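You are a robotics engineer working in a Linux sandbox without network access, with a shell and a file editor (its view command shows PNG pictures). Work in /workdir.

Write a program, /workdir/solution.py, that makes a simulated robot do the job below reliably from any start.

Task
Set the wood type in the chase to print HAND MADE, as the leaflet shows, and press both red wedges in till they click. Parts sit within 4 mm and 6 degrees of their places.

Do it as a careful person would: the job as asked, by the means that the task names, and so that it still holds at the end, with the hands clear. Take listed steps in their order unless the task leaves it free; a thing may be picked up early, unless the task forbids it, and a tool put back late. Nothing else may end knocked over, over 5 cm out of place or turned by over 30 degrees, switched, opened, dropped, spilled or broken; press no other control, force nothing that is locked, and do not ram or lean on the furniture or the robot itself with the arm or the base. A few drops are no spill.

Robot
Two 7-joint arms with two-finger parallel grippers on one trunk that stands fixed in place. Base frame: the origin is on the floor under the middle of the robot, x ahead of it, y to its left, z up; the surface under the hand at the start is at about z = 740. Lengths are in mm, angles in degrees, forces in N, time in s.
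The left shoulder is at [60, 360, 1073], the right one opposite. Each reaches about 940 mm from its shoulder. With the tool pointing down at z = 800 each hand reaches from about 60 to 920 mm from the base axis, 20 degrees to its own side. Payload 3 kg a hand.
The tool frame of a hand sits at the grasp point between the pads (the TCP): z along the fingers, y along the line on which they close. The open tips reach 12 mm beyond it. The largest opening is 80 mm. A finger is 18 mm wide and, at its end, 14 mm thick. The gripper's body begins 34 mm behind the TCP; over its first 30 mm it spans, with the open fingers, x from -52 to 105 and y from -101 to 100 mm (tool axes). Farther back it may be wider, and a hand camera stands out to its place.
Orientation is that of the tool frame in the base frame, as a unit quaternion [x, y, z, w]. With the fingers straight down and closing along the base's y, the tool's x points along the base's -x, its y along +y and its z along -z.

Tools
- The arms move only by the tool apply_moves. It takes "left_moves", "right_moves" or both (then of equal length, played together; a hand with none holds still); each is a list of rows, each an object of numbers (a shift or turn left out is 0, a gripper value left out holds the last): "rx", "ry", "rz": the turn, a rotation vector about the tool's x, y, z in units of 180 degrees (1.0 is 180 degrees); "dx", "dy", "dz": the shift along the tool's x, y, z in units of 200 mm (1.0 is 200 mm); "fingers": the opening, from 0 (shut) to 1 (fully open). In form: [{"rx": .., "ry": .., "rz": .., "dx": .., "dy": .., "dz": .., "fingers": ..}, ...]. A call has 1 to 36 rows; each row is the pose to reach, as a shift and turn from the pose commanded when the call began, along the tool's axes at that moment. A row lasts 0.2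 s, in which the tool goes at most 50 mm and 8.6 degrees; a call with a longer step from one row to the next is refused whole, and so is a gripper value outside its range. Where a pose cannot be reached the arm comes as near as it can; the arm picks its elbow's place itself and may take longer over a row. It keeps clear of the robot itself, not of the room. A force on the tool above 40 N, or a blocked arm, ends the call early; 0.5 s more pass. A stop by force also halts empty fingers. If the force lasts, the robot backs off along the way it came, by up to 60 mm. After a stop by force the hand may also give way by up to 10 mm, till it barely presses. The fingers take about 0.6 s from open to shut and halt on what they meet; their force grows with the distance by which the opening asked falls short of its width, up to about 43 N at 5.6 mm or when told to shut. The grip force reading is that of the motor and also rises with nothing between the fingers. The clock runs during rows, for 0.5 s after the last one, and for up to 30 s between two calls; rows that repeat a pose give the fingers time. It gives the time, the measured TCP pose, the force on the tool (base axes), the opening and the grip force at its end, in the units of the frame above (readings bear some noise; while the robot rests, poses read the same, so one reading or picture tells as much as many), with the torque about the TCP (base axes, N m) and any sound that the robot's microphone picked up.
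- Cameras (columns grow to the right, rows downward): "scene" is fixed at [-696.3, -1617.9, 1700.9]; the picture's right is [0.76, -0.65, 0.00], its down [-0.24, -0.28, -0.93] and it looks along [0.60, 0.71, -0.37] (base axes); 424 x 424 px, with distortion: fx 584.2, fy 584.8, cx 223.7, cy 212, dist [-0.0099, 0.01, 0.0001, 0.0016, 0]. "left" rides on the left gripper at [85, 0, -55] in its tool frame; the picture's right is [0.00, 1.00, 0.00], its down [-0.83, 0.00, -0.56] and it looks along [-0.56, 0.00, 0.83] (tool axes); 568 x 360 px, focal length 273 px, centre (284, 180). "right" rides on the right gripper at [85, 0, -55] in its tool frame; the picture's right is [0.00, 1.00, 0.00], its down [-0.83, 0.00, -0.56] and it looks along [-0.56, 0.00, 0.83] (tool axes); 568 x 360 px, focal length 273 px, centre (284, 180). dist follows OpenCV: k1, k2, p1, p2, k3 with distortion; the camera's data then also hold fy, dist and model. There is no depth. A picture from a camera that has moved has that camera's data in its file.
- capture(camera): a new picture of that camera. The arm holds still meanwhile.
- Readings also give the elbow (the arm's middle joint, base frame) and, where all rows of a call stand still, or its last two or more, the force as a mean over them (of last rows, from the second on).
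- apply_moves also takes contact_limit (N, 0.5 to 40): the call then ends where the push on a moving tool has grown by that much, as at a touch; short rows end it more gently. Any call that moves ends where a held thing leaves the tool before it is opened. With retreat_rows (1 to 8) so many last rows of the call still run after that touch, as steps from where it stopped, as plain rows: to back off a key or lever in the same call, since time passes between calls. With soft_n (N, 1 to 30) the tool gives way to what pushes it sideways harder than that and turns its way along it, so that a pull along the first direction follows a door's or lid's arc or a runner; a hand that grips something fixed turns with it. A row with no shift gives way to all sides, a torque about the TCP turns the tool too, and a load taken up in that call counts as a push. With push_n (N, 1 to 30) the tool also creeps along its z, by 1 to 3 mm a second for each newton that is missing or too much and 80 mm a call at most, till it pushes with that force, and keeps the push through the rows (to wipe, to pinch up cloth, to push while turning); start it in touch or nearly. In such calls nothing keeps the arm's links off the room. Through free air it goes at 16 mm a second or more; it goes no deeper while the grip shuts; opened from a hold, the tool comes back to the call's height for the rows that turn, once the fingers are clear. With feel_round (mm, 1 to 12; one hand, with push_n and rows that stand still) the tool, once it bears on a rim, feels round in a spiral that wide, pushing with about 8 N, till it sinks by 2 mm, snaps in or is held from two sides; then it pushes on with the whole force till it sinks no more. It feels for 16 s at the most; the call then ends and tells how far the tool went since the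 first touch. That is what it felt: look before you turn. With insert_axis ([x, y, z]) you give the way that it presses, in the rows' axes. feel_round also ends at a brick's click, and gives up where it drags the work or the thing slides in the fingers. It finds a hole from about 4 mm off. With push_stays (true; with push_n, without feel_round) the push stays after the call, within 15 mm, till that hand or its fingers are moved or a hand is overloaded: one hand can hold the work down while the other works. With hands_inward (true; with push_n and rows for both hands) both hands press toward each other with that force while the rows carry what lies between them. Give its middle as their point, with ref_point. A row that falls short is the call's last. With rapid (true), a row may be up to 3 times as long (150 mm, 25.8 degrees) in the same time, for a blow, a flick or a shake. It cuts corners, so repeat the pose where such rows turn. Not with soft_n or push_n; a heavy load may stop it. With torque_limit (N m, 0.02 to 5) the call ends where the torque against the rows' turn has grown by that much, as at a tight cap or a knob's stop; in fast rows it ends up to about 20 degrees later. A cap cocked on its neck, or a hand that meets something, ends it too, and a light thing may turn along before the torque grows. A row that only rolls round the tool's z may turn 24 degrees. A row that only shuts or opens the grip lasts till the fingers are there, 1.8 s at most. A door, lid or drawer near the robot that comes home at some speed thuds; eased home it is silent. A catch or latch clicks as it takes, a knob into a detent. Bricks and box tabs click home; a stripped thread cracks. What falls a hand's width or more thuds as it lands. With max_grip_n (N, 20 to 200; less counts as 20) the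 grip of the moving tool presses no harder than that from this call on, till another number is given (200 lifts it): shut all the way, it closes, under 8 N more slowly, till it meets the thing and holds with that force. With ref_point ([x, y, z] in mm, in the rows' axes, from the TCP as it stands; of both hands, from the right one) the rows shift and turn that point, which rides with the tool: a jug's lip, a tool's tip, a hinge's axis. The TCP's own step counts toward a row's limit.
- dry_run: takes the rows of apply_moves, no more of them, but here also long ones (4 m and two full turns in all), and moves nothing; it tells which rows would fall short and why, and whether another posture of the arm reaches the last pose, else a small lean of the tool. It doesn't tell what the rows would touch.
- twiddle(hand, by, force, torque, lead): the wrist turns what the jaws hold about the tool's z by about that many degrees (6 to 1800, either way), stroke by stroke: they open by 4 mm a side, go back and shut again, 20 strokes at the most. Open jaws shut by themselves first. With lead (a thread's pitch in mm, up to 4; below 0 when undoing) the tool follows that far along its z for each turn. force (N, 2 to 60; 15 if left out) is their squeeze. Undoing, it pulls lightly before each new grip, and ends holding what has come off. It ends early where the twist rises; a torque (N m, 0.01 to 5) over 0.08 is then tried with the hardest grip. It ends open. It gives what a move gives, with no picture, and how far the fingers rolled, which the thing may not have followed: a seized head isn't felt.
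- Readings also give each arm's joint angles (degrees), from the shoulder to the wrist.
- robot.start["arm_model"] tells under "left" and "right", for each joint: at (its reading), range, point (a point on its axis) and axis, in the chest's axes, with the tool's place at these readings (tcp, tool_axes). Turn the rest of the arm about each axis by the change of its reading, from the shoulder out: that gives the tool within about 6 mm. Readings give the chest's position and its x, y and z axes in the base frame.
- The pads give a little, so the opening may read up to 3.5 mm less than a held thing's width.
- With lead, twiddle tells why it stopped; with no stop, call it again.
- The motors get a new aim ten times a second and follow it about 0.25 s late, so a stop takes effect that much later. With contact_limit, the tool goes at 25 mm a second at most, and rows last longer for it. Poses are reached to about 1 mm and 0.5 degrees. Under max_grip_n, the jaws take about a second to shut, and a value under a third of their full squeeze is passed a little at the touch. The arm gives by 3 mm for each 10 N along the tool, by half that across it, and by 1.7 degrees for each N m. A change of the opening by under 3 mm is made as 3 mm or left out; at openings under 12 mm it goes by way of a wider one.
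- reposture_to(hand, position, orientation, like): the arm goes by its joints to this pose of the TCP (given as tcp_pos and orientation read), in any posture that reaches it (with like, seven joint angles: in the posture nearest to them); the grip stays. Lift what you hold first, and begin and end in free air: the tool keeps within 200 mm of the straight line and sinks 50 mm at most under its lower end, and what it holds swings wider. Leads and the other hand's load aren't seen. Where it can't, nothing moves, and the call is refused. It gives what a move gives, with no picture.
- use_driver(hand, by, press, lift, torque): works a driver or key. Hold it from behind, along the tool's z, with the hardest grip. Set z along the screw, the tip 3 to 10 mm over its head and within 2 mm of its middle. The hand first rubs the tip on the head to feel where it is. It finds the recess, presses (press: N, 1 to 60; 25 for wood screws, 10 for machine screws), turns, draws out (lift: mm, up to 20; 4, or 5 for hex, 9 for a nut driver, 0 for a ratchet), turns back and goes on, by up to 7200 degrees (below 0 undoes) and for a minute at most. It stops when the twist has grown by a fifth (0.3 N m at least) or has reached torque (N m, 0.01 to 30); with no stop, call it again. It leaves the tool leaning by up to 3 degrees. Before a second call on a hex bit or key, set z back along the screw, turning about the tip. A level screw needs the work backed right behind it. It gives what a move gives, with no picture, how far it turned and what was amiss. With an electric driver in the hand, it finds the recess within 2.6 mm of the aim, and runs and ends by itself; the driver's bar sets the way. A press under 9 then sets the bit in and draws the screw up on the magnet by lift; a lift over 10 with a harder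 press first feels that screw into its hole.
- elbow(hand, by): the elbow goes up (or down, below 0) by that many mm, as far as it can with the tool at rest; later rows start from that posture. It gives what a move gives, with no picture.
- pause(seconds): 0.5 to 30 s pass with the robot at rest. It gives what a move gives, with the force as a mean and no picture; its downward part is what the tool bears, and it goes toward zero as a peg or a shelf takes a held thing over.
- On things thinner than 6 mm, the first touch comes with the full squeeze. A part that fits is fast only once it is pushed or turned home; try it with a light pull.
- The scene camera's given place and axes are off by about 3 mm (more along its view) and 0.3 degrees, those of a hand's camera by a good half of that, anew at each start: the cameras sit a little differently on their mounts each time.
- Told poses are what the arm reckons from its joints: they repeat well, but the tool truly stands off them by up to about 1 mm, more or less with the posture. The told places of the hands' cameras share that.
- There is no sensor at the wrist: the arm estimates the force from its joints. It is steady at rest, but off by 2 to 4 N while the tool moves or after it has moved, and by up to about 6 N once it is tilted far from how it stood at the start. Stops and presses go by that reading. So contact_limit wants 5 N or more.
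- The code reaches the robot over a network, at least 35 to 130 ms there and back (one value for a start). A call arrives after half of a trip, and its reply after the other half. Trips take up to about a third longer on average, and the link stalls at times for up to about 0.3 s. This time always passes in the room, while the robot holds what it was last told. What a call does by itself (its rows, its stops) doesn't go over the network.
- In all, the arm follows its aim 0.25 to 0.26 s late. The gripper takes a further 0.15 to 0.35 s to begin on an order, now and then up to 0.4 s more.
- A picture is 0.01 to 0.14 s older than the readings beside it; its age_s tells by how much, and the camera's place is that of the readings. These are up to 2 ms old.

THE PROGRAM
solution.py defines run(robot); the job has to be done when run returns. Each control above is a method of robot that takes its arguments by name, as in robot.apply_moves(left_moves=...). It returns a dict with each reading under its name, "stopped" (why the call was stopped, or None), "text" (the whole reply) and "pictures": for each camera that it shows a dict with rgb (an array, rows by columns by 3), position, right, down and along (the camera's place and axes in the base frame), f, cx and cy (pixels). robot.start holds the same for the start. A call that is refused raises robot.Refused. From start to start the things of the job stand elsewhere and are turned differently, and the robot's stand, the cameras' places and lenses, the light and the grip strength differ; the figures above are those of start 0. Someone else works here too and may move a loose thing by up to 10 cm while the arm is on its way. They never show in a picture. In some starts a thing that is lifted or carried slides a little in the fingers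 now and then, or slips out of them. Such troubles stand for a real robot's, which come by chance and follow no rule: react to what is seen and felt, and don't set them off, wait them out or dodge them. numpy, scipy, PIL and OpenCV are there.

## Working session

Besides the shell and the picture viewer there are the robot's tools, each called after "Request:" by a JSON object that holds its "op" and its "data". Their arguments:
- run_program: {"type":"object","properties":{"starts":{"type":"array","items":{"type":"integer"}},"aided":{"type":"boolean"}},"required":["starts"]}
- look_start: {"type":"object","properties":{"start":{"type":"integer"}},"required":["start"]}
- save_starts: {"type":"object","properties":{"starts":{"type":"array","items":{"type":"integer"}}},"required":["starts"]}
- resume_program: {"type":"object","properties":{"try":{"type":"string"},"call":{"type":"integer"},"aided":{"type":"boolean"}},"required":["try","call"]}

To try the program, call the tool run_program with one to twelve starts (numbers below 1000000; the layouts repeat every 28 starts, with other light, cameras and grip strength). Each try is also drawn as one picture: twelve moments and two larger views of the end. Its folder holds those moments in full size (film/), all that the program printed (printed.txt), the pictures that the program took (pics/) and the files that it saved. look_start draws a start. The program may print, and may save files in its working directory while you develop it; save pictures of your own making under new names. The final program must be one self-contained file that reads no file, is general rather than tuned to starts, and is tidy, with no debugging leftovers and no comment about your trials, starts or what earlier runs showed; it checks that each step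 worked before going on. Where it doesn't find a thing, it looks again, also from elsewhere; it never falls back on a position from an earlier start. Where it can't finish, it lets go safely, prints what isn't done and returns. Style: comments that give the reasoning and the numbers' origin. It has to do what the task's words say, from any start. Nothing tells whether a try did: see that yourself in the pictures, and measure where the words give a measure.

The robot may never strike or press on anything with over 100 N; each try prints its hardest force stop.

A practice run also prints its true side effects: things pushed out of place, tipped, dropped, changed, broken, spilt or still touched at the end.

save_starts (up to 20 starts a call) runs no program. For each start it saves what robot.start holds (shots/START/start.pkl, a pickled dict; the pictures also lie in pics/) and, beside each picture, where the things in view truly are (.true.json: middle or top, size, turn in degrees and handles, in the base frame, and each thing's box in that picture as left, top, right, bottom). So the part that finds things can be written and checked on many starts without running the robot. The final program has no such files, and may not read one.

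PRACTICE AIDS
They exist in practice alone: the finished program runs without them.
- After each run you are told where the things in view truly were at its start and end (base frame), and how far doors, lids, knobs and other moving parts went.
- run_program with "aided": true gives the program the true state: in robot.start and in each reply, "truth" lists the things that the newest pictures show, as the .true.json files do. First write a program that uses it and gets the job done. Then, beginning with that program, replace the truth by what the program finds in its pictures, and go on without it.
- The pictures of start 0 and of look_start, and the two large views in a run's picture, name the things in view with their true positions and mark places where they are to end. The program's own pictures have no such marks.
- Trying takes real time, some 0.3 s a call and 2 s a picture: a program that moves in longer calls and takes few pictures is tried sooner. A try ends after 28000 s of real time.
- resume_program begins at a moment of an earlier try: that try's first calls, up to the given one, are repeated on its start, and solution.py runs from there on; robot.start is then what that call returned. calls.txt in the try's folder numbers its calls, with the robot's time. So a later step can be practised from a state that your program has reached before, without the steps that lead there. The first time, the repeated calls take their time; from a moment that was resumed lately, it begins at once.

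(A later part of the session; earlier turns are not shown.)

```bash
cd /workdir && cat src/d_arm.py src/e_bench.py
```

```text
# ---------------------------------------------------------------------------------------------------------------
# The arms.  A hand's pose is that of its tool, turned over so that z points up: y is the line on which the
# fingers close, and the camera stands out toward -x.
# ---------------------------------------------------------------------------------------------------------------
DOWN = pose(pitch=180)
STEEP = 19.0   # pitched by this, the hand has its camera look down at 75 degrees
ROW_TIME, ROW_TURN = 0.2, 8.0
OUT_OF_REACH = 'out of reach'
BRISK, EASY, SLOW = 220.0, 120.0, 25.0   # mm/s: on the way, near things, and where something may be touched
# The wrist lies 207 mm behind the TCP and 88 mm to the shoulder's side of it, and gets 720 mm from the shoulder.
# It bends up by 33 degrees and turns 164 either way from its middle; some of that is kept to spare.
WRIST_BACK, WRIST_ASIDE, WRIST_REACH, WRIST_BEND, WRIST_TURN = 207.0, 88.0, 720.0, -26.0, 150.0


def hand_points(opening):
    """Points on the underside of a hand and on its fingers, in the hand's frame."""
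    # A finger grows thicker by a fifth of the height above its pad.
    fingers = [(x, side * (opening / 2 + share * (FINGER_THICK + max(z - 4, 0) / 5)), z)
               for side in (-1, 1) for share in (0, 1 / 3, 2 / 3, 1) for x in np.linspace(-PAD_HALF, PAD_HALF, 5)
               for z in (-TIP, -6, 0, 8, 16)]
    # The body is a slab that tapers toward the fingers; the camera stands out on one side, a small box on the other.
    body = [(x, y, z) for thick, wide, z in ((24, 92, 34), (32, 102, 43), (32, 102, 70), (32, 102, 100))
            for x in (-thick, 0, thick) for y in np.linspace(-wide, wide, 15)]
    camera = [(x, y, z) for x in (-105, -90, -75, -55, 52) for y in (-20, 0, 20) for z in (38, 80)]
    return np.array(fingers + body + camera)


class Arm:
    def __init__(self, robot, side):
        self.robot, self.side, self.sign = robot, side, 1 if side == 'left' else -1
        self.shoulder = np.array([60.0, 360.0 * self.sign, 1073.0])
        self.rest = pose(340, 440 * self.sign, 1100)   # high up beside the shoulder, out of the other arm's way
        self.mount, self.cast = MOUNT, np.zeros(2)
        self.load = None   # the part in the fingers and its grip
        self.clicks = 0
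        self.read(robot.start)
        self.aim = self.hand
        # A picture tells where its camera was, with a fixed error that shows while the arm is at rest.
        self.told_off = robot.start['pictures'][side]['position'] - (self.hand @ DOWN @ MOUNT)[:3, 3]

    def read(self, reply):
        tool = pose(*reply[self.side + '_tcp_pos'])
        tool[:3, :3] = Rotation.from_quat(reply[self.side + '_orientation']).as_matrix()
        self.hand, self.opening = tool @ DOWN, reply[self.side + '_grip_width']
        self.clicks += any(word in str(reply.get('heard')) for word in ('snap', 'click'))

    def holds(self):
        """Whether the load is still in the fingers."""
        return self.opening > self.load[1].width - 5

    def bearing(self, hand):
        x, y = hand[:2, 3] - self.shoulder[:2]
        return float(np.degrees(np.arctan2(y, x)))

    def twist(self, hand):
        """About how far the last joint stands from its middle."""
        return wrap(heading(hand) - self.bearing(hand) + 45 * self.sign)

    def stretch(self, hand):
        """How far the wrist lies from the shoulder."""
        arm = hand[:3, 3] + WRIST_BACK * hand[:3, 2] - self.shoulder
        along = arm @ hand[:3, 2]
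        return float(np.hypot(along, np.sqrt(arm @ arm - along ** 2) - WRIST_ASIDE))

    def bend(self, hand):
        """About how far the wrist is bent down from the forearm's line; the arm's links are 327 and 393 mm long."""
        span = min(self.stretch(hand), 719.0)
        outward = pose(yaw=self.bearing(hand))[:3, 0]
        lean = -np.arcsin(hand[:3, 2] @ outward)
        wrist = hand[2, 3] + WRIST_BACK * hand[2, 2] - WRIST_ASIDE * np.sin(lean)
        forearm = (np.arcsin(np.clip((self.shoulder[2] - wrist) / span, -1, 1))
                   + np.arccos(min((393 ** 2 + span ** 2 - 327 ** 2) / (2 * 393 * span), 1)))
        return float(78 - np.degrees(forearm + lean))

    def reaches(self, hand, spare=10.0):
        return (self.stretch(hand) < WRIST_REACH - spare and abs(self.twist(hand)) < WRIST_TURN
                and self.bend(hand) > WRIST_BEND)

    def line(self, start, goal, speed=BRISK):
        """A pose for each row of a straight move.  The hand turns the way round that its last joint allows."""
        turn = self.twist(goal) - self.twist(start) + wrap(self.bearing(goal) - self.bearing(start))
        first, last = (difference(pose(*T[:3, 3], heading(T)), T) for T in (start, goal))
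        shift = goal[:3, 3] - start[:3, 3]
        rows = max(np.linalg.norm(shift) / (speed * ROW_TIME),
                   np.hypot(turn, np.linalg.norm(last - first)) / (ROW_TURN * min(1, speed / EASY)), 1)
        return [nudged(pose(*(start[:3, 3] + share * shift), heading(start) + share * turn),
                       first + share * (last - first)) for share in np.linspace(0, 1, int(np.ceil(rows)) + 1)[1:]]

    def go(self, *goals, speed=BRISK, opening=None, wait=0, **options):
        """Move through the goals, then wait some rows.  Returns why the move was cut short, or None."""
        poses = [self.aim]
        for goal in goals:
            poses += self.line(poses[-1], goal, speed)
        poses = poses[1:] + poses[-1:] * wait
        while poses:
            rows = []
            for hand in poses[:36]:
                step = difference(self.aim @ DOWN, hand @ DOWN)
                if np.linalg.norm(step[3:]) > 170:   # a rotation vector would flip over at 180 degrees
                    break
                row = dict(zip(('dx', 'dy', 'dz', 'rx', 'ry', 'rz'), map(float, step / np.repeat((200, 180), 3))))
                rows.append(row if opening is None else dict(row, fingers=float(min(opening / 80, 1))))
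            try:
                reply = self.robot.apply_moves(**{self.side + '_moves': rows}, **options)
            except self.robot.Refused as refusal:
                return 'refused: %s' % refusal
            self.read(reply)
            stopped = reply['stopped'] or (OUT_OF_REACH if OUT_OF_REACH in reply['text'] else None)
            if stopped:   # the robot then takes the pose that it got to as its aim
                self.aim = self.hand
                return stopped
            self.aim, poses = poses[len(rows) - 1], poses[len(rows):]
        return None

    def rise(self, height, opening=None):
        """Go straight up, and then set the fingers if an opening is given."""
        self.go(pose(z=height) @ self.aim, speed=EASY)
        if np.abs(difference(self.aim, self.hand)).max() > 2:   # a press leaves the robot's own aim deeper
            self.aim = self.hand
        if opening:
            self.go(self.aim, opening=opening, wait=2)

    def swing(self, hand):
        """Go to a pose by the joints, with the elbow on top.

        In straight moves the elbow wanders, till a joint comes to its end; this sets it right again.
        """
        like = [-self.sign * self.bearing(hand), 5, 0, 135, 0, 45, self.sign * self.twist(hand) - 45]
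        orientation = Rotation.from_matrix((hand @ DOWN)[:3, :3]).as_quat().tolist()
        try:
            self.read(self.robot.reposture_to(hand=self.side, position=hand[:3, 3].tolist(), orientation=orientation,
                                              like=like))
        except self.robot.Refused:
            self.go(hand)
        self.aim = hand if np.abs(difference(hand, self.hand)).max() < 2 else self.hand

    def drawn_in(self, hand):
        """An upright pose near this one from which a swing can't meet the leaflet, nor sink to the table's things."""
        out = hand[:2, 3] - self.shoulder[:2]
        place = self.shoulder[:2] + out * min(1, 520 / np.linalg.norm(out))
        return pose(*place, max(hand[2, 3], TABLE + 110), heading(hand))

    def picture(self):
        """A picture of the hand's camera, and the tool's pose as it was taken."""
        picture = self.robot.capture(camera=self.side)['pictures'][self.side]
        camera = pose(*(picture['position'] - self.told_off))
        axes = np.array([picture['right'], picture['down'], picture['along']]).T
        camera[:3, :3] = Rotation.from_matrix(axes).as_matrix()
        return picture, camera @ inverse(MOUNT)

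    def look(self, opening=None):
        return View(*self.picture(), self.mount, self.opening if opening is None else opening, self.cast)

    def calibrate(self, pictures):
        """Learn the camera's colour cast and true place from pictures of the table, taken with open fingers."""
        self.cast = table_hue(pictures)
        shifts = [true_mount(picture, self.opening, self.cast) for picture in pictures]
        shifts = [shift for shift, support in shifts if support > 0.5]
        if shifts:
            self.mount = pose(*np.median(shifts, axis=0)) @ MOUNT
# ---------------------------------------------------------------------------------------------------------------
# What is known of the table
# ---------------------------------------------------------------------------------------------------------------
def same_thing(a, b):
    """Whether two sightings take up the same room."""
    return min(a.box().gap(b.T[:3, 3] + (0, 0, 8)), b.box().gap(a.T[:3, 3] + (0, 0, 8))) < 3


def share_of(view, points, name):
    return float(np.mean(view.labels_at(points) == LABEL[name]))


def top_face(part):
    half = part.size[:2] / 2 - 2
    return apply(part.T, lifted(grid(-half, half, 4.0).reshape(-1, 2), part.size[2]))


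def refine(view, part):
    """A sighting, fitted to the picture's edges.  A block's face is read again where its edges say it is."""
    guesses = [part.T @ pose(x) for x in ((0, -4, 4) if part.long else (0,))]
    T, support = fit_part(view, part, guesses, (4, 4, 0.5, 0, 0, 4))
    if support < 0.4:
        return part
    if part.kind == 'block':
        return read_block(view, T, 0.0)
    return Part(part.name, T, part.score)


def shows(view, part):
    """Whether a picture shows a part at its pose, within about 3 mm."""
    if part.kind == 'block':
        seen = read_block(view, part.T, 3.0)
        turn = wrap(heading(seen.T) - heading(part.T), 180 if part.name in SAME_BOTH_WAYS else 360)
        log('shows', part.name, seen.name, '%.2f' % seen.score, difference(part.T, seen.T)[[0, 1]], '%.0f' % turn)
        return seen.name == part.name and seen.score > 0.68 and abs(turn) < 8
    labels = view.labels_at(top_face(part))
    labels = labels[labels != UNSEEN]
    log('shows', part.name, len(labels), '%.2f' % np.isin(labels, colours_of(part.kind)).mean())
    return len(labels) > 10 and np.isin(labels, colours_of(part.kind)).mean() > 0.6


class Bench:
    def __init__(self):
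        self.chase, self.leaflet = None, Box(pose(2000), (0, 0, 0), (1, 1, 1))   # out of the way till it is seen
        self.loose, self.set = [], []   # a set part's pose is kept in the chase's frame

    def in_the_open(self, part):
        """Whether a part's middle is neither in the chase nor behind the leaflet's face."""
        whole_chase = Box(self.chase, (-OUTER[0], -OUTER[1], -10), (*OUTER, RIM))
        return min(box.gap(part.T[:3, 3]) for box in (whole_chase, self.leaflet)) > 0

    def note(self, view):
        """Bring the list of loose parts up to date.  Returns those that this picture shows."""
        found = find_blocks(view, TABLE) + [part for kind in ('bar', 'stick', 'wedge')
                                            for part in find_plain(view, TABLE, kind)]
        table = view.table_top()
        found = [refine(view, part) for part in found
                 if view.sample(table, view.project(part.T[None, None, :3, 3])) == 1 and self.in_the_open(part)]
        for part in found:
            part.score *= min(1.0, 250 / np.linalg.norm(part.T[:3, 3] - view.eye))   # a near sighting is worth more
        self.loose = [old for old in self.loose if share_of(view, top_face(old), 'table') < 0.6 and self.in_the_open(old)]
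        for part in found:
            rivals = [old for old in self.loose if same_thing(old, part)]
            if part.score > 0.75 or all(part.score > old.score - 0.05 for old in rivals):
                self.loose = [old for old in self.loose if old not in rivals] + [part]
        return found

    def set_boxes(self):
        return [part.box(self.chase @ part.T) for part in self.set]

    def obstacles(self, but=None):
        return [part.box() for part in self.loose if part is not but] + self.set_boxes() + chase_boxes(self.chase)

    def room(self, points, but=None):
        """The least distance of these points from the leaflet and from the things on the table."""
        low = points[points[:, 2] < TABLE + 60]
        gaps = [self.leaflet.gap(points).min() - 4]   # the leaflet's place is less well known
        if len(low):
            middle, radius = low.mean(0), np.linalg.norm(low - low.mean(0), axis=1).max()
            gaps += [box.gap(low).min() for box in self.obstacles(but) if box.gap(middle) < radius + 15]
        return min(gaps)

    def free_places(self, part):
        """Places on the table with room for the fingers, those that make the least detour for a part first."""
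        places = grid((400, -420), (730, 420), 30.0).reshape(-1, 2)
        detour = sum(np.linalg.norm(places - T[:2, 3], axis=1) for T in (part.T, part.T, self.chase))
        gaps = np.min([box.gap(lifted(places, TABLE + 3)) for box in self.obstacles(but=part)], axis=0)
        return [places[i] for i in np.argsort(detour) if gaps[i] > 45]

    def has_room(self, part, T):
        """Whether a part can be put down at T without coming near anything else."""
        return self.room(apply(T @ pose(z=part.size[2] / 2), surface(part)[0]), but=part) > 10

    def follow_type(self, view):
        """Bring the places of the set blocks up to date; the bars push them on."""
        for seen in find_blocks(view, self.chase[2, 3] + FLOOR):
            T = inverse(self.chase) @ seen.T
            for part in self.set:
                if part.name == seen.name and (np.abs(T[:2, 3] - part.T[:2, 3]) < (8, 25)).all():
                    part.T = pose(*T[:2, 3], FLOOR)

    def follow_chase(self, view, hiding=()):
        """Fit the chase to a picture.  False if it is not where it was."""
        level = pose(*self.chase[:2, 3], TABLE, heading(self.chase))
        hiding = list(hiding) + self.set_boxes() + chase_boxes(level)[1:]
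        T, support, spread = fit_edges(view, CHASE_EDGES, level, (4, 4, 0.8, 0.25, 0.25, 2), hiding, (10, 6, 3, 2))
        self.last_fit = (support, spread)
        if support < 0.45 or spread[:2].max() > 1.5:
            return False
        self.chase = T
        return True

    def refit_chase(self, views):
        """Fit the chase to those pictures that show its middle, to the most central one last."""
        off = [np.abs(view.project(self.chase[:3, 3]) / view.centre - 1).max() for view in views]
        return any([self.follow_chase(views[i]) for i in np.argsort(off)[::-1] if off[i] < 0.85])
```

```bash
cd /workdir && cat src/f_slots.py && sed -n 1,200p src/g_job.py
```

```text
# ---------------------------------------------------------------------------------------------------------------
# Where the parts go, and how they are held
# ---------------------------------------------------------------------------------------------------------------
TYPE_TOP = FLOOR + SIZES['block'][2] + RELIEF
CARRY = TYPE_TOP + 8.0   # a carried part's underside, over the table
SLIDE = RIM + 2.0        # at this height a part clears the rim, but can be pushed against its taller neighbours
HOVER = 55.0             # the hand looks at a part from this far above its grip
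NIP = 1.5                # a part is pushed this far past its neighbour's face; arm and chase give way by that much
SHORT = 20.0             # a part that is set down this far short of its place leaves room for a finger behind it
DEEP = 3.0               # the fingertips' height on a part that is only moved on the table
TURNS = (0, 45, -45, 90, -90)   # by which a part may be turned on its way to a free place


class Slot:
    """A part's place in the chase, and the way into it, in the chase's frame.

    The chase leaves 2 mm of play, about as much as camera and arm may be off.  So a part comes down beside its
    place and is pushed against what is already there, before it goes down to the floor; shifts are the stations
    of that push.  tips is how high the fingertips are on the part, and they have to stay above the level clear.
    touch is where the shut fingers come down afterwards, from the middle of the part's underside.
    """

    def __init__(self, name, x, y, shifts, tips=11.0, clear=RIM, yaw=0.0, touch=None):
        self.name, self.T, self.shifts = name, pose(x, y, FLOOR, yaw), np.array(shifts, float)
        self.tips, self.clear, self.touch = tips, clear, touch
        self.above = pose(*shifts[0], CARRY - FLOOR) @ self.T
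        self.rest = pose(*np.minimum(shifts[-1], 0)) @ self.T

    def way(self, failures=0):
        """The poses of the push, then the one on the floor.  After a failure it starts farther out and ends harder."""
        push = failures * np.sign(self.shifts[1] - self.shifts[0])
        shifts = [self.shifts[0] - 5 * push, *(self.shifts[1:] + push)]
        if self.name == 'stick':   # it has no neighbour, so its far end is dipped under the rim's top and pushed there
            half = SIZES['stick'][0] / 2
            way = [pose(*shift, 6) @ self.T @ pose(half, pitch=tilt) @ pose(-half)
                   for shift, tilt in zip(shifts + shifts[-1:], (5, 5, 0))]
        else:
            way = [pose(*shift, SLIDE - FLOOR) @ self.T for shift in shifts]
        return way + [pose(*shifts[-1]) @ self.T]

    def touching(self, grip):
        """The hand, turned as for this grip, with its lowest fingertip at the place to be touched."""
        hand = self.T @ grip.T
        tips = apply(hand, [(side * PAD_HALF, 0, -TIP) for side in (-1, 1)])
        return pose(*(self.T[:3, 3] + self.touch - (*tips[:, :2].mean(0), tips[:, 2].min()))) @ hand

    def takes(self, part, chase):
        """Whether a part lies well enough in this slot.  The bars make up for some more error along y."""
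        lies = [part.T, part.T @ pose(yaw=180)] if part.name in SAME_BOTH_WAYS else [part.T]
        wanted = part.box(self.rest).corners()
        return any((np.abs(part.box(inverse(chase) @ T).corners() - wanted) < (3.5, 6, 5)).all() for T in lies)


def leaflet_steps():
    """The slots in the leaflet's order.  Type is set mirrored, so each line reads from the side stick leftward."""
    def line(names, y, short):
        return [Slot(name, 48.0 - 28.0 * i, y, [(-8, -short), (NIP, -short)]) for i, name in enumerate(names)]

    # The first bar is pushed home by the fingers.  The second bar pushes the second line home and then has no room
    # for a finger beside it, so it is held by its top, eased off the type and let fall the last 12 mm.
    behind = -SIZES['bar'][1] / 2 - FINGER_THICK - SHORT - 6
    return [Slot('stick', 71, 0.5, [(-2, -4), (-2, NIP)], yaw=90),
            *line(('H', 'A', 'N', 'D', 'leaf'), 46, 3),
            Slot('bar', -8, 18, [(-6, -SHORT), (NIP + 1, -SHORT)], tips=7, clear=FLOOR, touch=(0, behind, 4)),
            *line(('leaf', 'M', 'A', 'D', 'E'), -10, SHORT),
            Slot('bar', -8, -38, [(-6, -SHORT - 6), (NIP + 1, NIP), (NIP + 1, -1.5)], tips=12.5, clear=TYPE_TOP,
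                 touch=(-45, -7, SIZES['bar'][2] - 2)),
            *(Slot('wedge', x, -56.5, [(0, -9), (0, NIP)], tips=12.5, touch=(0, -2, SIZES['wedge'][2] - 3))
              for x in POCKETS)]


class Grip:
    """A way to hold a part that rests in this lie.  T is the hand's pose in the part's frame."""

    def __init__(self, part, lie, tips, turn, along, pitch, roll, aside=0.0):
        # The grip is laid out on the upright cuboid that the part then makes; base is that cuboid's frame.
        own = part.box(relief=lie is not LIES[0])
        size = np.abs(lie[:3, :3]) @ (own.high - own.low)
        base = pose(z=own.high[2] / 2) @ inverse(lie) @ pose(z=-size[2] / 2)
        self.width, length = size[:2] if turn % 180 else size[1::-1]
        self.rolled = roll != 0
        self.span = self.width + 12 * abs(np.sin(np.radians(roll)))   # what the fingers have to straddle
        T = pose(yaw=turn) @ pose(along, pitch=pitch, roll=roll) @ pose(y=-TIP * np.tan(np.radians(roll)))

        def tip_heights(apart):
            return apply(T, [[(x, y * apart, -TIP) for x in (-PAD_HALF, PAD_HALF)] for y in (-1, 1)])[..., 2].min(1)

        lift = tips - tip_heights(self.span / 2 + 3 + FINGER_THICK).min()
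        held = pose(0, aside, lift) @ T
        self.T, self.before = base @ held, base @ pose(z=size[2] - tips + 8) @ held
        self.points = apply(self.T, hand_points(self.span + 6))
        bite = size[2] - lift - tip_heights(self.width / 2).max()   # how far down the part both fingers reach
        self.sound = bite > 3.5 and part.box(pose()).gap(self.points).min() > 0.5
        self.cost = abs(pitch) + 1.5 * abs(roll) + 40 * abs(along) / length + 3 * max(14 - bite, 0)
        # To look at the part, the hand stays high enough for its camera to look down at 48 degrees or more.
        eye = (held @ DOWN @ MOUNT)[:3, 3] - (0, 0, size[2])
        self.rise = pose(z=max(HOVER, 1.1 * np.hypot(*eye[:2]) - eye[2]))


def setting_grips(slot):
    """Grips that fit into the chase, the plainest first.

    A pitched hand reaches farther and keeps off the leaflet, and its pads still lie flat on the part.
    """
    part, wedge = Part(slot.name, None), slot.name == 'wedge'
    choices = itertools.product((90, 270) if wedge else (0, 180), (0, -20, 20) if part.long else (0,),
                                range(-15, 16, 5))
    aside = -4.0 if wedge else 0.0   # keeps the fingers off the bar beside a wedge
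    return sorted((Grip(part, LIES[0], slot.tips, *choice, 0, aside) for choice in choices), key=lambda grip: grip.cost)


def table_grips(part, rolls=range(-20, 21, 10)):
    """Grips that are good enough to move a part as it lies; for that the pads needn't lie flat."""
    lie = nearest_lie(part.T)
    length, _, height = np.abs(lie[:3, :3]) @ part.size
    choices = itertools.product([max(height - depth, DEEP) for depth in (20, 12, 8)],
                                range(0, 360, 180 if length > 100 else 90),
                                range(-56, 57, 28) if length > 100 else (0, -6, 6), (-45, *range(-40, 41, 10), 45), rolls)
    return [grip for grip in (Grip(part, lie, *choice) for choice in choices) if grip.sound]


def upturns(part):
    """Ways to bring a toppled part a quarter turn nearer to upright: (cost, grip, the tilt to let it go at).

    So near the table the hand can hardly pitch by a whole quarter turn.  But the part falls the rest of the way if
    that is little more than half the tilt at which it would tip back.
    """
    lie, found = nearest_lie(part.T), []
    for grip, way in itertools.product(table_grips(part, rolls=(0,)), (1, -1)):
        axis = np.r_[0, 0, 0, way * grip.T[:3, 1]]
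        new = nudged(lie, 90 * axis)
        tipping = np.degrees(np.arctan2(np.abs(lie[2, :3]) @ part.size, np.abs(new[2, :3]) @ part.size))
        for short in np.arange(0, 0.55 * tipping, 5) if part.turns_left(new) < part.turns_left(lie) else ():
            tilt = part.resting(nudged(lie, (90 - short) * axis), (0, 0))
            if (tilt @ grip.T)[2, 2] > np.cos(np.radians(51)) and apply(tilt, grip.points)[:, 2].min() > TABLE + DEEP:
                found.append((grip.cost + 1.5 * short, grip, tilt))
                break
    return found
# ---------------------------------------------------------------------------------------------------------------
# The job
# ---------------------------------------------------------------------------------------------------------------
class Trouble(Exception):
    """A step went wrong, and may be tried again."""


class Job:
    def __init__(self, robot):
        self.bench, self.slots = Bench(), leaflet_steps()
        self.arms = [Arm(robot, 'left'), Arm(robot, 'right')]
        self.sought = None     # the part that is being handled, till it is known to lie well again
        self.refuge = None     # where the held part goes on the table, if it doesn't go into the chase
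        self.surveys, self.unsure = 0, True

    # -- Getting about ------------------------------------------------------------------------------------------
    def route(self, arm, goal, opening):
        """Waypoints to a goal, or None.  Far out or near the leaflet, the hand draws back before it turns."""
        def gap(T):
            return self.bench.leaflet.gap(apply(T, points)).min()

        start, points = arm.aim, hand_points(opening)
        if arm.load:
            part, grip = arm.load
            points = np.vstack([points, part.box(inverse(grip.T)).corners()])
        least = min(8.0, gap(start) - 1, max(gap(goal) - 1, 2))
        for back in (0, 40, 80, 130, 200):
            stops = [pose(*-back * pose(yaw=arm.bearing(T))[:2, 0]) @ T for T in (start, goal) if back] + [goal]
            poses = [T for a, b in zip([start] + stops, stops) for T in arm.line(a, b, EASY)]
            if all(arm.stretch(T) < WRIST_REACH and gap(T) > least for T in poses):
                return stops
        return None

    def travel(self, arm, goal, **options):
        """Bring a hand, with what it holds, to a pose above the things on the table."""
        for last_try in (False, True):
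            stops = self.route(arm, goal, options.get('opening', arm.opening))
            stopped = arm.go(*stops, wait=1, **options) if stops else OUT_OF_REACH
            if not stopped:
                return
            if last_try or stopped != OUT_OF_REACH:
                raise Trouble(stopped)
            self.swing(arm, arm.drawn_in(goal))   # a joint has come to its end

    def move(self, arm, *goals, **options):
        stopped = arm.go(*goals, **options)
        if stopped:
            raise Trouble(stopped)

    def swing(self, arm, goal):
        start = arm.drawn_in(arm.aim)
        if np.abs(difference(arm.aim, start)).max() > 20:
            arm.go(*(self.route(arm, start, arm.opening) or [start]))
        arm.swing(goal)

    def park(self, arm):
        if distance(arm.aim, arm.rest) > 20:
            self.swing(arm, arm.rest)

    def approach(self, arm, goal):
        """Bring an empty hand to a pose, with the other arm out of the way and the fingers as wide as they can be."""
        self.park(self.arms[arm is self.arms[0]])
        if np.abs(difference(arm.aim, goal) / (3, 3, 6, 1, 1, 1)).max() > 40:
            self.swing(arm, arm.drawn_in(goal))
        opening = next((opening for opening in (80, 60, 40, 20)
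                        if self.bench.leaflet.gap(apply(goal, hand_points(opening))).min() > 8), 0)
        if abs(opening - arm.opening) > 3 and self.bench.leaflet.gap(apply(arm.aim, hand_points(80))).min() < 8:
            self.swing(arm, arm.drawn_in(goal))   # there is no room to open them here
        self.travel(arm, goal, opening=opening)

    # -- Looking round ------------------------------------------------------------------------------------------
    def survey(self):
        """Eight pictures from 260 mm up cover the table.  Each survey takes them from other places than the last."""
        bench, views = self.bench, []
        shift = ((0, 0), (-60, 60), (-30, -70))[self.surveys % 3]
        self.surveys += 1
        for arm in self.arms:
            shots = []
            for x, y in np.add(((480, 400), (480, 135), (740, 135), (740, 400)), shift):
                (self.travel if shots else self.approach)(arm, pose(x, y * arm.sign, TABLE + 260, pitch=STEEP))
                shots.append(arm.picture())
            arm.calibrate([picture for picture, _ in shots])
            views += [View(*shot, arm.mount, arm.opening, arm.cast) for shot in shots]
        bench.leaflet = find_leaflet(views)
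        bench.chase, score = find_chase(views, grid((250, -500), (1000, 500), 4.0))
        log('chase score', score)
        if score < 1.0 or not bench.refit_chase(views):   # a chase in full view scores over 2
            raise Trouble('the chase is not to be seen')
        for view in views:
            bench.note(view)
        self.unsure = False

    def viewpoint(self, arm, place, back, aside, height):
        """A pose whose camera looks down at a place from at least so far back toward the shoulder."""
        for back in range(back, 400, 20):
            pitch = min(STEEP, 26 - np.degrees(np.arctan2(back, height)))   # keeps the fingers from hiding the place
            hand = (pose(*place, TABLE + height, arm.bearing(pose(*place))) @ pose(-back, aside, pitch=pitch)
                    @ pose(*MOUNT[:3, 3]))
            if arm.stretch(hand) < WRIST_REACH - 20 and self.bench.leaflet.gap(apply(hand, hand_points(80))).min() > 20:
                break
        return hand

    def look_round(self, box):
        """Up to four pictures of a thing's place, from different sides.  They cover 100 mm all round it."""
        place, height = box.corners()[:, :2].mean(0), max(230, box.corners()[:, 2].max() - TABLE + 160)
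        arm, move = self.arms[int(place[1] < 0)], self.approach
        for back, aside in ((100, -70), (10, -70), (10, 70), (100, 70)):
            move(arm, self.viewpoint(arm, place, back, aside, height))
            move = self.travel
            yield arm.look()

    # -- Choosing -----------------------------------------------------------------------------------------------
    def leeway(self, arm, part, T, grip):
        """How much room there is for an arm to take a part at T with this grip, or to leave it there."""
        hand, points = T @ grip.T, apply(T, grip.points)
        if points[:, 2].min() < TABLE + 2 or not (arm.reaches(hand, 5) and arm.reaches(grip.rise @ hand, 5)):
            return -1.0
        return min(self.bench.room(points, but=part), (WRIST_REACH - arm.stretch(hand)) / 3)

    def can_set(self, arm, slot, grip):
        hands = [self.bench.chase @ T @ grip.T for T in [slot.above, *slot.way()]]
        hands += [self.bench.chase @ slot.touching(grip)] if slot.touch else []
        return all(arm.reaches(hand) and self.bench.leaflet.gap(apply(hand, hand_points(grip.width))).min() > 8
                   for hand in hands)

    def direct_ways(self, part, T, slot):
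        """Ways to take a part from T straight to its slot, as (arm, the part's pose, grip), the plainest first."""
        lies = [T, T @ pose(yaw=180)] if part.name in SAME_BOTH_WAYS else [T]
        for grip in setting_grips(slot):
            ways = [(arm, lie, grip) for arm in self.arms if self.can_set(arm, slot, grip)
                    for lie in lies if self.leeway(arm, part, lie, grip) > 2.5]
            yield from sorted(ways, key=lambda way: self.effort(*way, self.bench.chase @ slot.T))

    def effort(self, arm, T, grip, goal):
        """Long reaches and wide turns of the wrist count against a way, and so does a change of arms."""
        ends = (T @ grip.T, goal @ grip.T)
        return (sum(max(arm.stretch(hand) - 600, 0) for hand in ends)
                + abs(arm.twist(ends[0]) - arm.twist(ends[1])) / 4 + 30 * (distance(arm.aim, arm.rest) < 20))

    def ways_over(self, part, T, moves, least):
        """Ways to move a part from T to a free place, as (arm, grip, its pose there), the plain and roomy ones first.

        Each of the moves is a cost, a grip and the tilt that the part is to have when it is let go.
        """
        holds = [(cost - 8 * min(leeway, 6), arm, grip, tilt) for cost, grip, tilt in moves for arm in self.arms
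                 if (leeway := self.leeway(arm, part, T, grip)) > least]
        holds = sorted(holds, key=lambda hold: hold[0])[:6]
        for place, turn in itertools.product(self.bench.free_places(part) if holds else (), TURNS):
            for _, arm, grip, tilt in holds:
                goal = part.resting(pose(yaw=heading(T @ grip.T) - heading(tilt @ grip.T) + turn) @ tilt, place)
                if self.leeway(arm, part, goal, grip) > 6 and self.bench.has_room(part, goal):
                    yield arm, grip, goal
                    break

    def way_round(self, part, slot):
        """A move on the table that brings a part nearer to going into its slot, or None.

        A toppled part is turned up if that can be done where it lies.  Otherwise a part goes as it is to a place
        from which the next step can be taken.
        """
        def onward(T):
            return next(self.ways_over(part, T, turning, 3) if turning else self.direct_ways(part, T, slot), None)

        turning, level = upturns(part), [(grip.cost, grip, nearest_lie(part.T)) for grip in table_grips(part)]
        ways = (way for way in self.ways_over(part, part.T, level, 0) if onward(way[2]))
        return turning and onward(part.T) or next(ways, None)

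    def choose(self, slot):
        """Which part to fetch for a slot, and how: (part, arm, grip, place on the table or None for the slot)."""
        parts = sorted((part for part in self.bench.loose if part.name == slot.name),
                       key=lambda part: distance(part.T, self.bench.chase))
        for part in parts:
            for arm, part.T, grip in self.direct_ways(part, part.T, slot):
                return part, arm, grip, None
        for part in parts:
            way = self.way_round(part, slot)
            if way:
                return (part, *way)
        if parts:
            self.unsure = True
        else:   # it may have fallen into the chase unnoticed
            self.sought = Part(slot.name, self.bench.chase)
        raise Trouble('no grip reaches it' if parts else 'it is not to be seen')

    # -- Handling -----------------------------------------------------------------------------------------------
    def sight(self, part, arm, grip):
        """Look at a part from just above its grip.  Returns it as seen, or None if that grip no longer suits it."""
        self.approach(arm, grip.rise @ part.T @ grip.T)
        self.bench.loose.remove(part)
        found = [new for new in self.bench.note(arm.look()) if new.name == part.name and distance(new.T, part.T) < 15]
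        if not found:
            self.sought = part
            raise Trouble('it is no longer where it was')
        seen = found[0]
        if part.name in SAME_BOTH_WAYS and abs(wrap(heading(seen.T) - heading(part.T))) > 90:
            seen.T = seen.T @ pose(yaw=180)
        suits = abs(wrap(heading(seen.T) - heading(part.T))) < 12 and self.leeway(arm, seen, seen.T, grip) > 0
        return seen if suits else None

    def take(self, part, arm, grip):
```

```bash
cd /workdir && sed -n 200,490p src/g_job.py; cat dev/rec.py dev/t3.py dev/sum.sh dev/st2.py
```

```text
    def take(self, part, arm, grip):
        """Come down on a part with the fingers as wide as its neighbours allow, grip it and lift it."""
        bench, hand = self.bench, part.T @ grip.T
        bench.loose = [other for other in bench.loose if other is not part]
        self.sought = part
        opening = next((grip.span + extra for extra in ((8, 6) if grip.rolled else (14, 11, 8, 6))
                        if bench.room(apply(hand, hand_points(grip.span + extra))) > 3), grip.span + 5)
        arm.go(arm.aim, opening=opening, wait=1)
        self.move(arm, part.T @ grip.before, speed=EASY, wait=1)
        self.move(arm, hand, speed=SLOW, contact_limit=10)
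        arm.go(hand, opening=0, wait=2)
        part.handled |= arm.opening > 3
        if not grip.width - 3.5 < arm.opening < grip.span + 1.5:   # the pads give by up to 3.5 mm
            width = arm.opening
            arm.go(hand, opening=opening, wait=3)
            raise Trouble('the fingers closed to %.1f mm' % width)
        arm.load = part, grip
        self.move(arm, pose(z=max(CARRY - part.height(), 10)) @ hand, speed=EASY)

    def measure_hold(self, arm):
        """Look at the part in the fingers.  Returns the picture, and the hand's pose in the part's frame."""
        part, grip = arm.load
        view = arm.look(grip.width)
        hand = view.tool @ DOWN
        # The pads fix the part along the line on which they close; it can slide and turn between them.
        along, across = np.eye(3)[[0, 1] if abs(grip.T[1, 1]) > 0.5 else [1, 0]]
        leeway = np.r_[0.3 + along + (0, 0, 1), 0.3 + 1.5 * across]
        guesses = [hand @ inverse(grip.T) @ pose(*(shift * along - (0, 0, slid)))
                   for slid in (0, 3, 6) for shift in (0, -3, 3)]
        T, support = fit_part(view, part, guesses, leeway, lit=False)
        log('hold', part.name, difference(guesses[0], T), '%.2f' % support, T[:3, 3])
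        return view, inverse(T) @ hand if support > 0.6 else grip.T

    def let_go(self, arm):
        part, grip = arm.load
        arm.go(arm.aim, opening=grip.span + 5, wait=2)
        arm.load = None
        arm.rise(grip.rise[2, 3] + 15)

    def put_down(self, arm):
        """Put the held part down at its refuge.  If the way there has failed once, it is put down where it is."""
        (part, grip), goal, self.refuge = arm.load, self.refuge, None
        if goal is not None:
            over = pose(z=CARRY) @ goal @ grip.T
            level = max(arm.aim[2, 3], over[2, 3]) + 8   # the part's corners dip as it is turned
            self.move(arm, pose(z=level - arm.aim[2, 3]) @ arm.aim, speed=EASY)
            self.travel(arm, pose(z=level - over[2, 3]) @ over, speed=EASY)
        part.T = arm.aim @ inverse(grip.T)
        arm.go(pose(z=-part.height() - 0.5) @ arm.aim, speed=SLOW, contact_limit=8)
        if not arm.holds():
            raise Trouble('it has slipped')
        part.T = arm.hand @ inverse(grip.T)
        self.let_go(arm)
        self.count_as_loose(part)

    def seat(self, arm, slot, failures):
        """One try at bringing the held part from above its slot down into it.  True if it got there."""
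        bench, (part, grip) = self.bench, arm.load
        self.travel(arm, bench.chase @ slot.above @ grip.T, speed=EASY)
        view, hold = self.measure_hold(arm)
        if not bench.follow_chase(view, [part.box(view.tool @ DOWN @ inverse(hold))]):
            self.unsure = True
            raise Trouble('the chase is not where it was')
        tips = apply(hold, hand_points(grip.width))[:, 2].min()
        if tips > part.size[2] - 3:
            raise Trouble('it has slid too far in the fingers')
        lowest = max(slot.clear + 1 - tips, FLOOR + 0.5)
        sag = pose(*(arm.aim - view.tool @ DOWN)[:3, 3])   # the arm stands this far off its aim hereabouts
        first, *pushes, last = [sag @ bench.chase @ pose(z=max(lowest - T[2, 3], 0)) @ T @ hold
                                for T in slot.way(failures)]
        if not (arm.go(first, speed=SLOW, contact_limit=8) or arm.go(*pushes, speed=SLOW, wait=1)):
            # The hand goes down from where the push really left it, so that the part doesn't rub on its neighbour.
            arm.go(pose(*0.7 * (arm.hand - arm.aim)[:2, 3]) @ last, speed=SLOW, contact_limit=10)
        log('seat', part.name, 'lowest %.1f' % lowest, (arm.hand - last)[:3, 3].round(1), 'chase %.2f' % bench.last_fit[0], bench.chase[:3, 3], '%.1f' % heading(bench.chase))
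        if not arm.holds():
            raise Trouble('it has slipped')
        if arm.hand[2, 3] - last[2, 3] < 3.5 and distance(arm.hand, last) < 6:
            return True
        self.move(arm, pose(z=first[2, 3] + CARRY - SLIDE - arm.aim[2, 3]) @ arm.aim, speed=EASY)
        return False

    def touch(self, arm, slot, grip):
        """Bring the shut fingers down to a slot's place to be touched.  Returns how far above it they stopped."""
        hand = self.bench.chase @ slot.touching(grip)
        over = pose(z=TABLE + CARRY + 5 + TIP - hand[2, 3]) @ hand
        self.travel(arm, pose(z=20) @ over, speed=EASY, opening=0)
        self.move(arm, over, speed=EASY, wait=2)
        arm.go(hand, speed=SLOW, contact_limit=8)
        return arm.hand[2, 3] - hand[2, 3]

    def push_home(self, arm, slot, grip):
        """Push the first bar up to the first line with the back of the shut fingers, and ease off again."""
        if self.touch(arm, slot, grip) > 3.5:
            raise Trouble('something is in the way behind the bar')
        end, eased = (self.bench.chase @ pose(y=SHORT + 6 + y) @ slot.touching(grip) for y in (NIP, -3))
        self.move(arm, end, end, eased, speed=SLOW)
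        arm.rise(HOVER + 20, opening=40)

    def feel_bar(self, arm, slot, grip):
        """Feel whether the second bar has fallen to the floor; its left end might have caught on the rim."""
        height = self.touch(arm, slot, grip) - 2
        log('bar height', height)
        arm.rise(HOVER + 5, opening=40)
        if height > 3.5:
            raise Trouble('it lies too high')

    def clicked(self):
        """Whether the next wedge has been heard to click."""
        return sum(arm.clicks for arm in self.arms) > sum(part.kind == 'wedge' for part in self.bench.set)

    def press(self, arm):
        """Push down on a wedge till it clicks.  Push fits take 30 N at most."""
        for force in (22, 30):
            if not self.clicked():
                arm.go(arm.aim, wait=5, push_n=force)

    def finish(self, arm, slot, grip):
        """What is left to do with the bare fingers once a part lies in its slot.  Returns where it is then."""
        if slot.name == 'wedge' and not self.clicked():   # it may have slid in the fingers; press on its top
            self.touch(arm, slot, grip)
            self.press(arm)
            arm.rise(HOVER + 15, opening=40)
            if not self.clicked():
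                self.sought.T = self.sought.rolled(self.sought.T, 180)   # if it ever fell, it may be upside down
                raise Trouble('it does not click')
        elif slot.name == 'bar' and slot.clear == FLOOR:
            self.push_home(arm, slot, grip)
            return self.bench.chase @ slot.T
        elif slot.name == 'bar':
            self.feel_bar(arm, slot, grip)
        return self.bench.chase @ slot.rest

    def put_in(self, arm, slot):
        """Bring the held part into its slot, and make sure that it is there."""
        bench, (part, grip) = self.bench, arm.load
        if not any(self.seat(arm, slot, failures) for failures in range(3)):
            raise Trouble('it does not go down into its place')
        if part.kind == 'wedge':
            self.press(arm)
        self.let_go(arm)
        part.T = bench.chase @ slot.rest
        part.T = self.finish(arm, slot, grip)
        view = arm.look()
        bench.follow_chase(view, [part.box()])
        bench.follow_type(view)
        if not shows(view, part):
            raise Trouble('it is not to be seen in its place')
        self.count_as_set(part)

    def count_as_set(self, part):
        self.bench.set.append(Part(part.name, inverse(self.bench.chase) @ part.T))
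        self.sought = None

    def count_as_loose(self, part):
        """If a part stands on the table it can be fetched like any other; if not, it stays sought."""
        if part.stands() and self.bench.in_the_open(part):
            middle = part.box().corners()[:, :2].mean(0)
            self.bench.loose.append(Part(part.name, pose(*middle, TABLE, heading(part.T)), 0.5))
            self.sought = None

    # -- Troubles -----------------------------------------------------------------------------------------------
    def empty_hands(self):
        for arm in self.arms:
            if arm.load and not arm.holds():
                part, grip = arm.load
                part.T, arm.load = arm.hand @ inverse(grip.T), None
            if arm.load:
                self.put_down(arm)
            elif arm.aim[2, 3] < TABLE + 70:
                arm.rise(HOVER)

    def seek(self):
        """Find the part again that has slipped or was moved.  It stays sought unless it stands on the table."""
        bench, part = self.bench, self.sought
        twins = [twin for twin in bench.loose if twin.name == part.name]
        views = list(self.look_round(part.box()))
        bench.refit_chase(views)
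        for view in views:
            bench.follow_type(view)
            bench.note(view)
        new = [seen for seen in bench.loose if seen.name == part.name
               and not any(same_thing(seen, twin) for twin in twins)]
        log('seek', [(p.name, p.T[:2, 3].round().tolist()) for p in new])
        score = 0.0
        if part.handled or not new:
            # A toppled part may be taken for an upright one, so the new sightings have to be borne out.
            others = [other for other in bench.loose if other not in new]
            known = others + [Part(other.name, bench.chase @ other.T) for other in bench.set]
            part.T, score = find_stray(views, part, known, bench.chase, bench.leaflet)
            log('stray', part.name, '%.2f' % score, apply(part.T, (0, 0, 10)), part.T[2, :3])
        if score > 0.25:   # a part that lies on its like, and so is hardest to see, scores over 0.3
            bench.loose = others
            self.count_as_loose(part)
            return
        self.sought, self.unsure = None, not new
        if not new:
            raise Trouble('it is not to be seen')

    def retrieve(self, slot):
        """Deal with a part that doesn't stand on the table: it stays in its slot, or goes to a free place."""
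        part = self.sought
        if slot.takes(part, self.bench.chase):
            arm, grip = next((arm, grip) for grip in setting_grips(slot) for arm in self.arms
                             if self.can_set(arm, slot, grip))
            self.approach(arm, grip.rise @ self.bench.chase @ slot.above @ grip.T)
            part.T = self.finish(arm, slot, grip)
            self.count_as_set(part)
            return
        way = self.way_round(part, slot)
        if not way:
            raise Trouble('it has fallen where no grip reaches it')
        arm, grip, self.refuge = way
        log('retrieve', part.name, arm.side, 'cost %.0f' % grip.cost, (part.T @ grip.T)[2, :3], self.refuge[:3, 3], self.refuge[2, :3])
        self.approach(arm, grip.rise @ part.T @ grip.T)
        self.take(part, arm, grip)
        self.put_down(arm)

    # -- The whole ----------------------------------------------------------------------------------------------
    def fetch(self, slot):
        """Take a part to its slot, or else to a place from which it can go there."""
        part, arm, grip, place = self.choose(slot)
        log('==', slot.name, arm.side, part.T[:2, 3], 'cost %.0f' % grip.cost, None if place is None else place[:2, 3])
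        part = self.sight(part, arm, grip)
        if part:
            self.refuge = part.T if place is None else place
            self.take(part, arm, grip)
            if place is None:
                self.put_in(arm, slot)
            else:
                self.put_down(arm)

    def fill(self, slot):
        """Fill the next slot.  After a trouble the robot empties its hands, looks again and starts afresh."""
        filled, troubles = len(self.bench.set), []
        for _ in range(14):
            try:
                self.empty_hands()
                if self.unsure:
                    self.survey()
                if self.sought:
                    self.seek()
                if self.sought:
                    self.retrieve(slot)
                else:
                    self.fetch(slot)
            except Trouble as trouble:
                troubles.append(trouble)
                self.unsure |= len(troubles) % 3 == 0   # the chase may not be where it is thought to be
                log('TROUBLE', slot.name, trouble)
            if len(self.bench.set) > filled:
                return
        raise Trouble(troubles[-1] if troubles else 'it does not stay where it is put')

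    def inspect(self):
        """The slots in which no picture of the locked chase shows the right part."""
        bench, doubtful = self.bench, self.slots
        for view in self.look_round(chase_boxes(bench.chase)[0]):
            bench.follow_chase(view)
            doubtful = [slot for slot in doubtful if not shows(view, Part(slot.name, bench.chase @ slot.T))]
            if not doubtful:
                break
        return doubtful

    def withdraw(self):
        """Put down whatever is still held, and take both hands away from the table."""
        for _ in range(3):
            try:
                self.empty_hands()
                for arm in self.arms:
                    self.park(arm)
                return
            except Trouble as trouble:
                print('While clearing the hands:', trouble)


def run(robot):
    job = Job(robot)
    try:
        for slot in job.slots:
            job.fill(slot)
        doubtful = [slot.name for slot in job.inspect()]
        print('Both wedges have clicked.', 'Not seen in place: ' + ', '.join(doubtful) if doubtful else 'All is in place.')
    except Trouble as trouble:
        undone = [slot.name for slot in job.slots[len(job.bench.set):]] or ['the last look']
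        print('Not done: %s (%s: %s).' % (', '.join(undone), undone[0], trouble))
    finally:
        job.withdraw()


# ======================= development only: recorder =======================
import pickle, traceback, time
np.set_printoptions(suppress=True, precision=2, linewidth=200)
LOGF = None
def log(*a):
    print(*a, file=LOGF, flush=True)
class Rec:
    def __init__(s, robot):
        s.r, s.start, s.Refused, s.calls, s.truth = robot, robot.start, robot.Refused, [], robot.start.get('truth', [])
    def __getattr__(s, name):
        def call(**k):
            o = getattr(s.r, name)(**k)
            s.calls.append((name, k, {a: b for a, b in o.items()}))
            if name == 'capture':
                s.truth = o.get('truth') or []
                ch = [t for t in s.truth if 'chase' in t['name']]
                if ch:
                    C = pose(*ch[0]['centre'][:2], TABLE, ch[0]['yaw']); ins = [(t, apply(inverse(C), t['centre'])) for t in s.truth]
                    log('   #%d pic' % len(s.calls), ch[0]['centre'][:2], ch[0]['yaw'], '; '.join('%s %.0f,%.0f,%.0f y%.0f' % (t['name'].replace('letter ', '').replace(' block', '').split()[-1], *p, wrap(t['yaw'] - ch[0]['yaw'], 180)) for t, p in ins if abs(p[0]) < 95 and abs(p[1]) < 81 and t is not ch[0]))
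                else: log('   #%d pic' % len(s.calls))
            if name == 'reposture_to':
                h = k['hand']; log('   #%d t%.0f %s swing' % (len(s.calls), o['t'], h[0]), o[h + '_tcp_pos'], 'j', [round(j) for j in o[h + '_joint angles']], o['stopped'] or '')
            if name == 'apply_moves':
                h = 'left' if 'left_moves' in k else 'right'
                extra = {a: b for a, b in o.items() if a not in s.start and a != 'truth' and 'joints allow' not in a and 'mean force' not in a and 'stopped in' not in a}
                log('   #%d t%.0f %s n%d' % (len(s.calls), o['t'], h[0], len(k[h + '_moves'])), o[h + '_tcp_pos'], 'F', o[h + '_ft_force'], 'w', o[h + '_grip_width'], 'j', [round(j) for j in o[h + '_joint angles']], (o['stopped'] or '')[:90], extra or '')
            return o
        return call
_run = run
def run(robot):
    global LOGF, REC
    LOGF = open('log.txt', 'w'); REC = Rec(robot)
    try:
        globals().get('trial', _run)(REC)
    except Exception:
        log(traceback.format_exc()); print(traceback.format_exc()[-80:])
    pickle.dump(({a: b for a, b in robot.start.items()}, REC.calls), open('rec.pkl', 'wb'))

# development: lets parts fall on purpose, askew, on their way into the chase
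import random as _random
_put_in = Job.put_in
def put_in(self, arm, slot):
    rnd = self.__dict__.setdefault('rnd', _random.Random(int(arm.robot.start['left_tcp_pos'][0] * 100)))
    todo = self.__dict__.setdefault('todo', set(rnd.sample([1, 2, 3, 4, 5, 7, 8, 9, 10, 11], 3) + [rnd.choice([6, 12]), rnd.choice([13, 14])]))
    n = len(self.bench.set)
    if n not in todo: return _put_in(self, arm, slot)
    todo.remove(n); part, grip = arm.load; bench = self.bench
    for _ in range(300):
        pitch, roll = (0, rnd.choice([0, 30, -30, 50])) if part.long else (rnd.choice([0, 0, 40, 55, -30]), rnd.choice([0, 0, 30]))
        H = bench.chase @ pose(rnd.uniform(-110, 110), rnd.uniform(-95, 95), 0, rnd.uniform(0, 360)); H = H @ pose(pitch=pitch, roll=roll)
        low = min(apply(H, hand_points(70))[:, 2].min(), part.box(H @ inverse(grip.T)).corners()[:, 2].min())
        H = pose(z=TABLE + CARRY - low) @ H
        if arm.reaches(H, 30) and abs(arm.twist(H) - arm.twist(arm.aim)) < 120 and bench.leaflet.gap(apply(H, hand_points(80))).min() > 30: break
    log('INJECT', part.name, pitch, roll)
    arm.rise(40); self.travel(arm, pose(z=25) @ H, speed=EASY); arm.go(H, speed=EASY)
    arm.go(arm.aim, opening=grip.span + 30, wait=3); arm.go(arm.aim, opening=0, wait=3)
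    raise Trouble('injected')
Job.put_in = put_in
#!/bin/bash
# sum.sh NNN : troubles and doubtful checks in a batch
for d in /workdir/runs/$1_*; do echo "--- $(basename $d) $(head -c 200 $d/printed.txt | head -2)"; grep -hE "TROUBLE|INJECT|Error|^stray|^retrieve" $d/log.txt | grep -v injected | sed 's/; the commanded.*//' | cut -c1-130 | uniq | head -${2:-14}; awk '/^hold/ && $0 ~ /\] 0\.[0-6]/' $d/log.txt | cut -c1-120; done
from rv import *
import glob,os,sys
def cases():
    out=[]
    for run in sorted(glob.glob('/workdir/runs/01[789]_*')):
        run=os.path.basename(run); fn='/tmp/st2_%s.pkl'%run
        if not os.path.exists(fn):
            r=Run(run); L=open(f'/workdir/runs/{run}/log.txt').read().split('\n'); D=[]; seen=set()
            for k,l in enumerate(L):
                if not l.startswith('stray'): continue
                name=l.split()[1]; ids=[int(x.split()[0][1:]) for x in L[k-12:k] if ' pic' in x][-4:]
                P=np.array([float(x) for x in l[l.index('[')+1:l.index(']')].split()]); tr={(t[0],tuple(t[1])):t for i in ids for t in r.truth(i)}.values()
                me=[t for t in tr if t[0]==name and np.linalg.norm(t[1]-P)<10]; ch=[t for t in tr if t[0]=='chase']
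                if not me or name not in GLYPHS or (name,tuple(me[0][1])) in seen: continue
                seen.add((name,tuple(me[0][1])))
                K=[(t[0],pose(*t[1][:2],t[3]['foot_top_z'][0],t[2])) for t in tr if t is not me[0] and t[0]!='chase']
                D.append((run,name,P,[r.view(i) for i in ids],K,pose(*ch[0][1][:2],TABLE,ch[0][2]) if ch else pose(2000),me[0]))
            pickle.dump(D,open(fn,'wb'))
        out+=[(fn,i) for i in range(len(pickle.load(open(fn,'rb'))))]
    return out
if __name__=='__main__':
    ims=[]; half=int(sys.argv[1]); bad=0; C=cases()[half::2]
    for fn,i in C:
        run,name,P,views,K,chase,t=pickle.load(open(fn,'rb'))[i]
        p=Part(name,pose(*P[:2]+(25,-20),TABLE)); T,s=find_stray(views,p,[Part(*k) for k in K],chase,Box(pose(2000),(0,0,0),(1,1,1)))
        e=apply(T,(0,0,11.5))-t[1]; tilt=np.degrees(np.arccos(T[2,2]))
        if np.abs(e).max()>2.6 or abs(tilt-t[3]['tilt'])>10 or s<0.35: print(run,i,name,'%.2f'%s,e.round(1),'tilt %.0f/%d'%(tilt,t[3]['tilt']),flush=True)
        if 45<t[3]['tilt']<135:
            v=views[0]; c=v.project(P).astype(int); ims.append(show(v,[(apply(T,lifted(grid((-9,-15),(9,15),6.0).reshape(-1,2),23)),(255,0,0))],(c[0]-32,c[1]-32,c[0]+32,c[1]+32),1.6))
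    print(len(C),'cases'); pickle.dump(ims,open('/tmp/ims%d.pkl'%half,'wb'))
```

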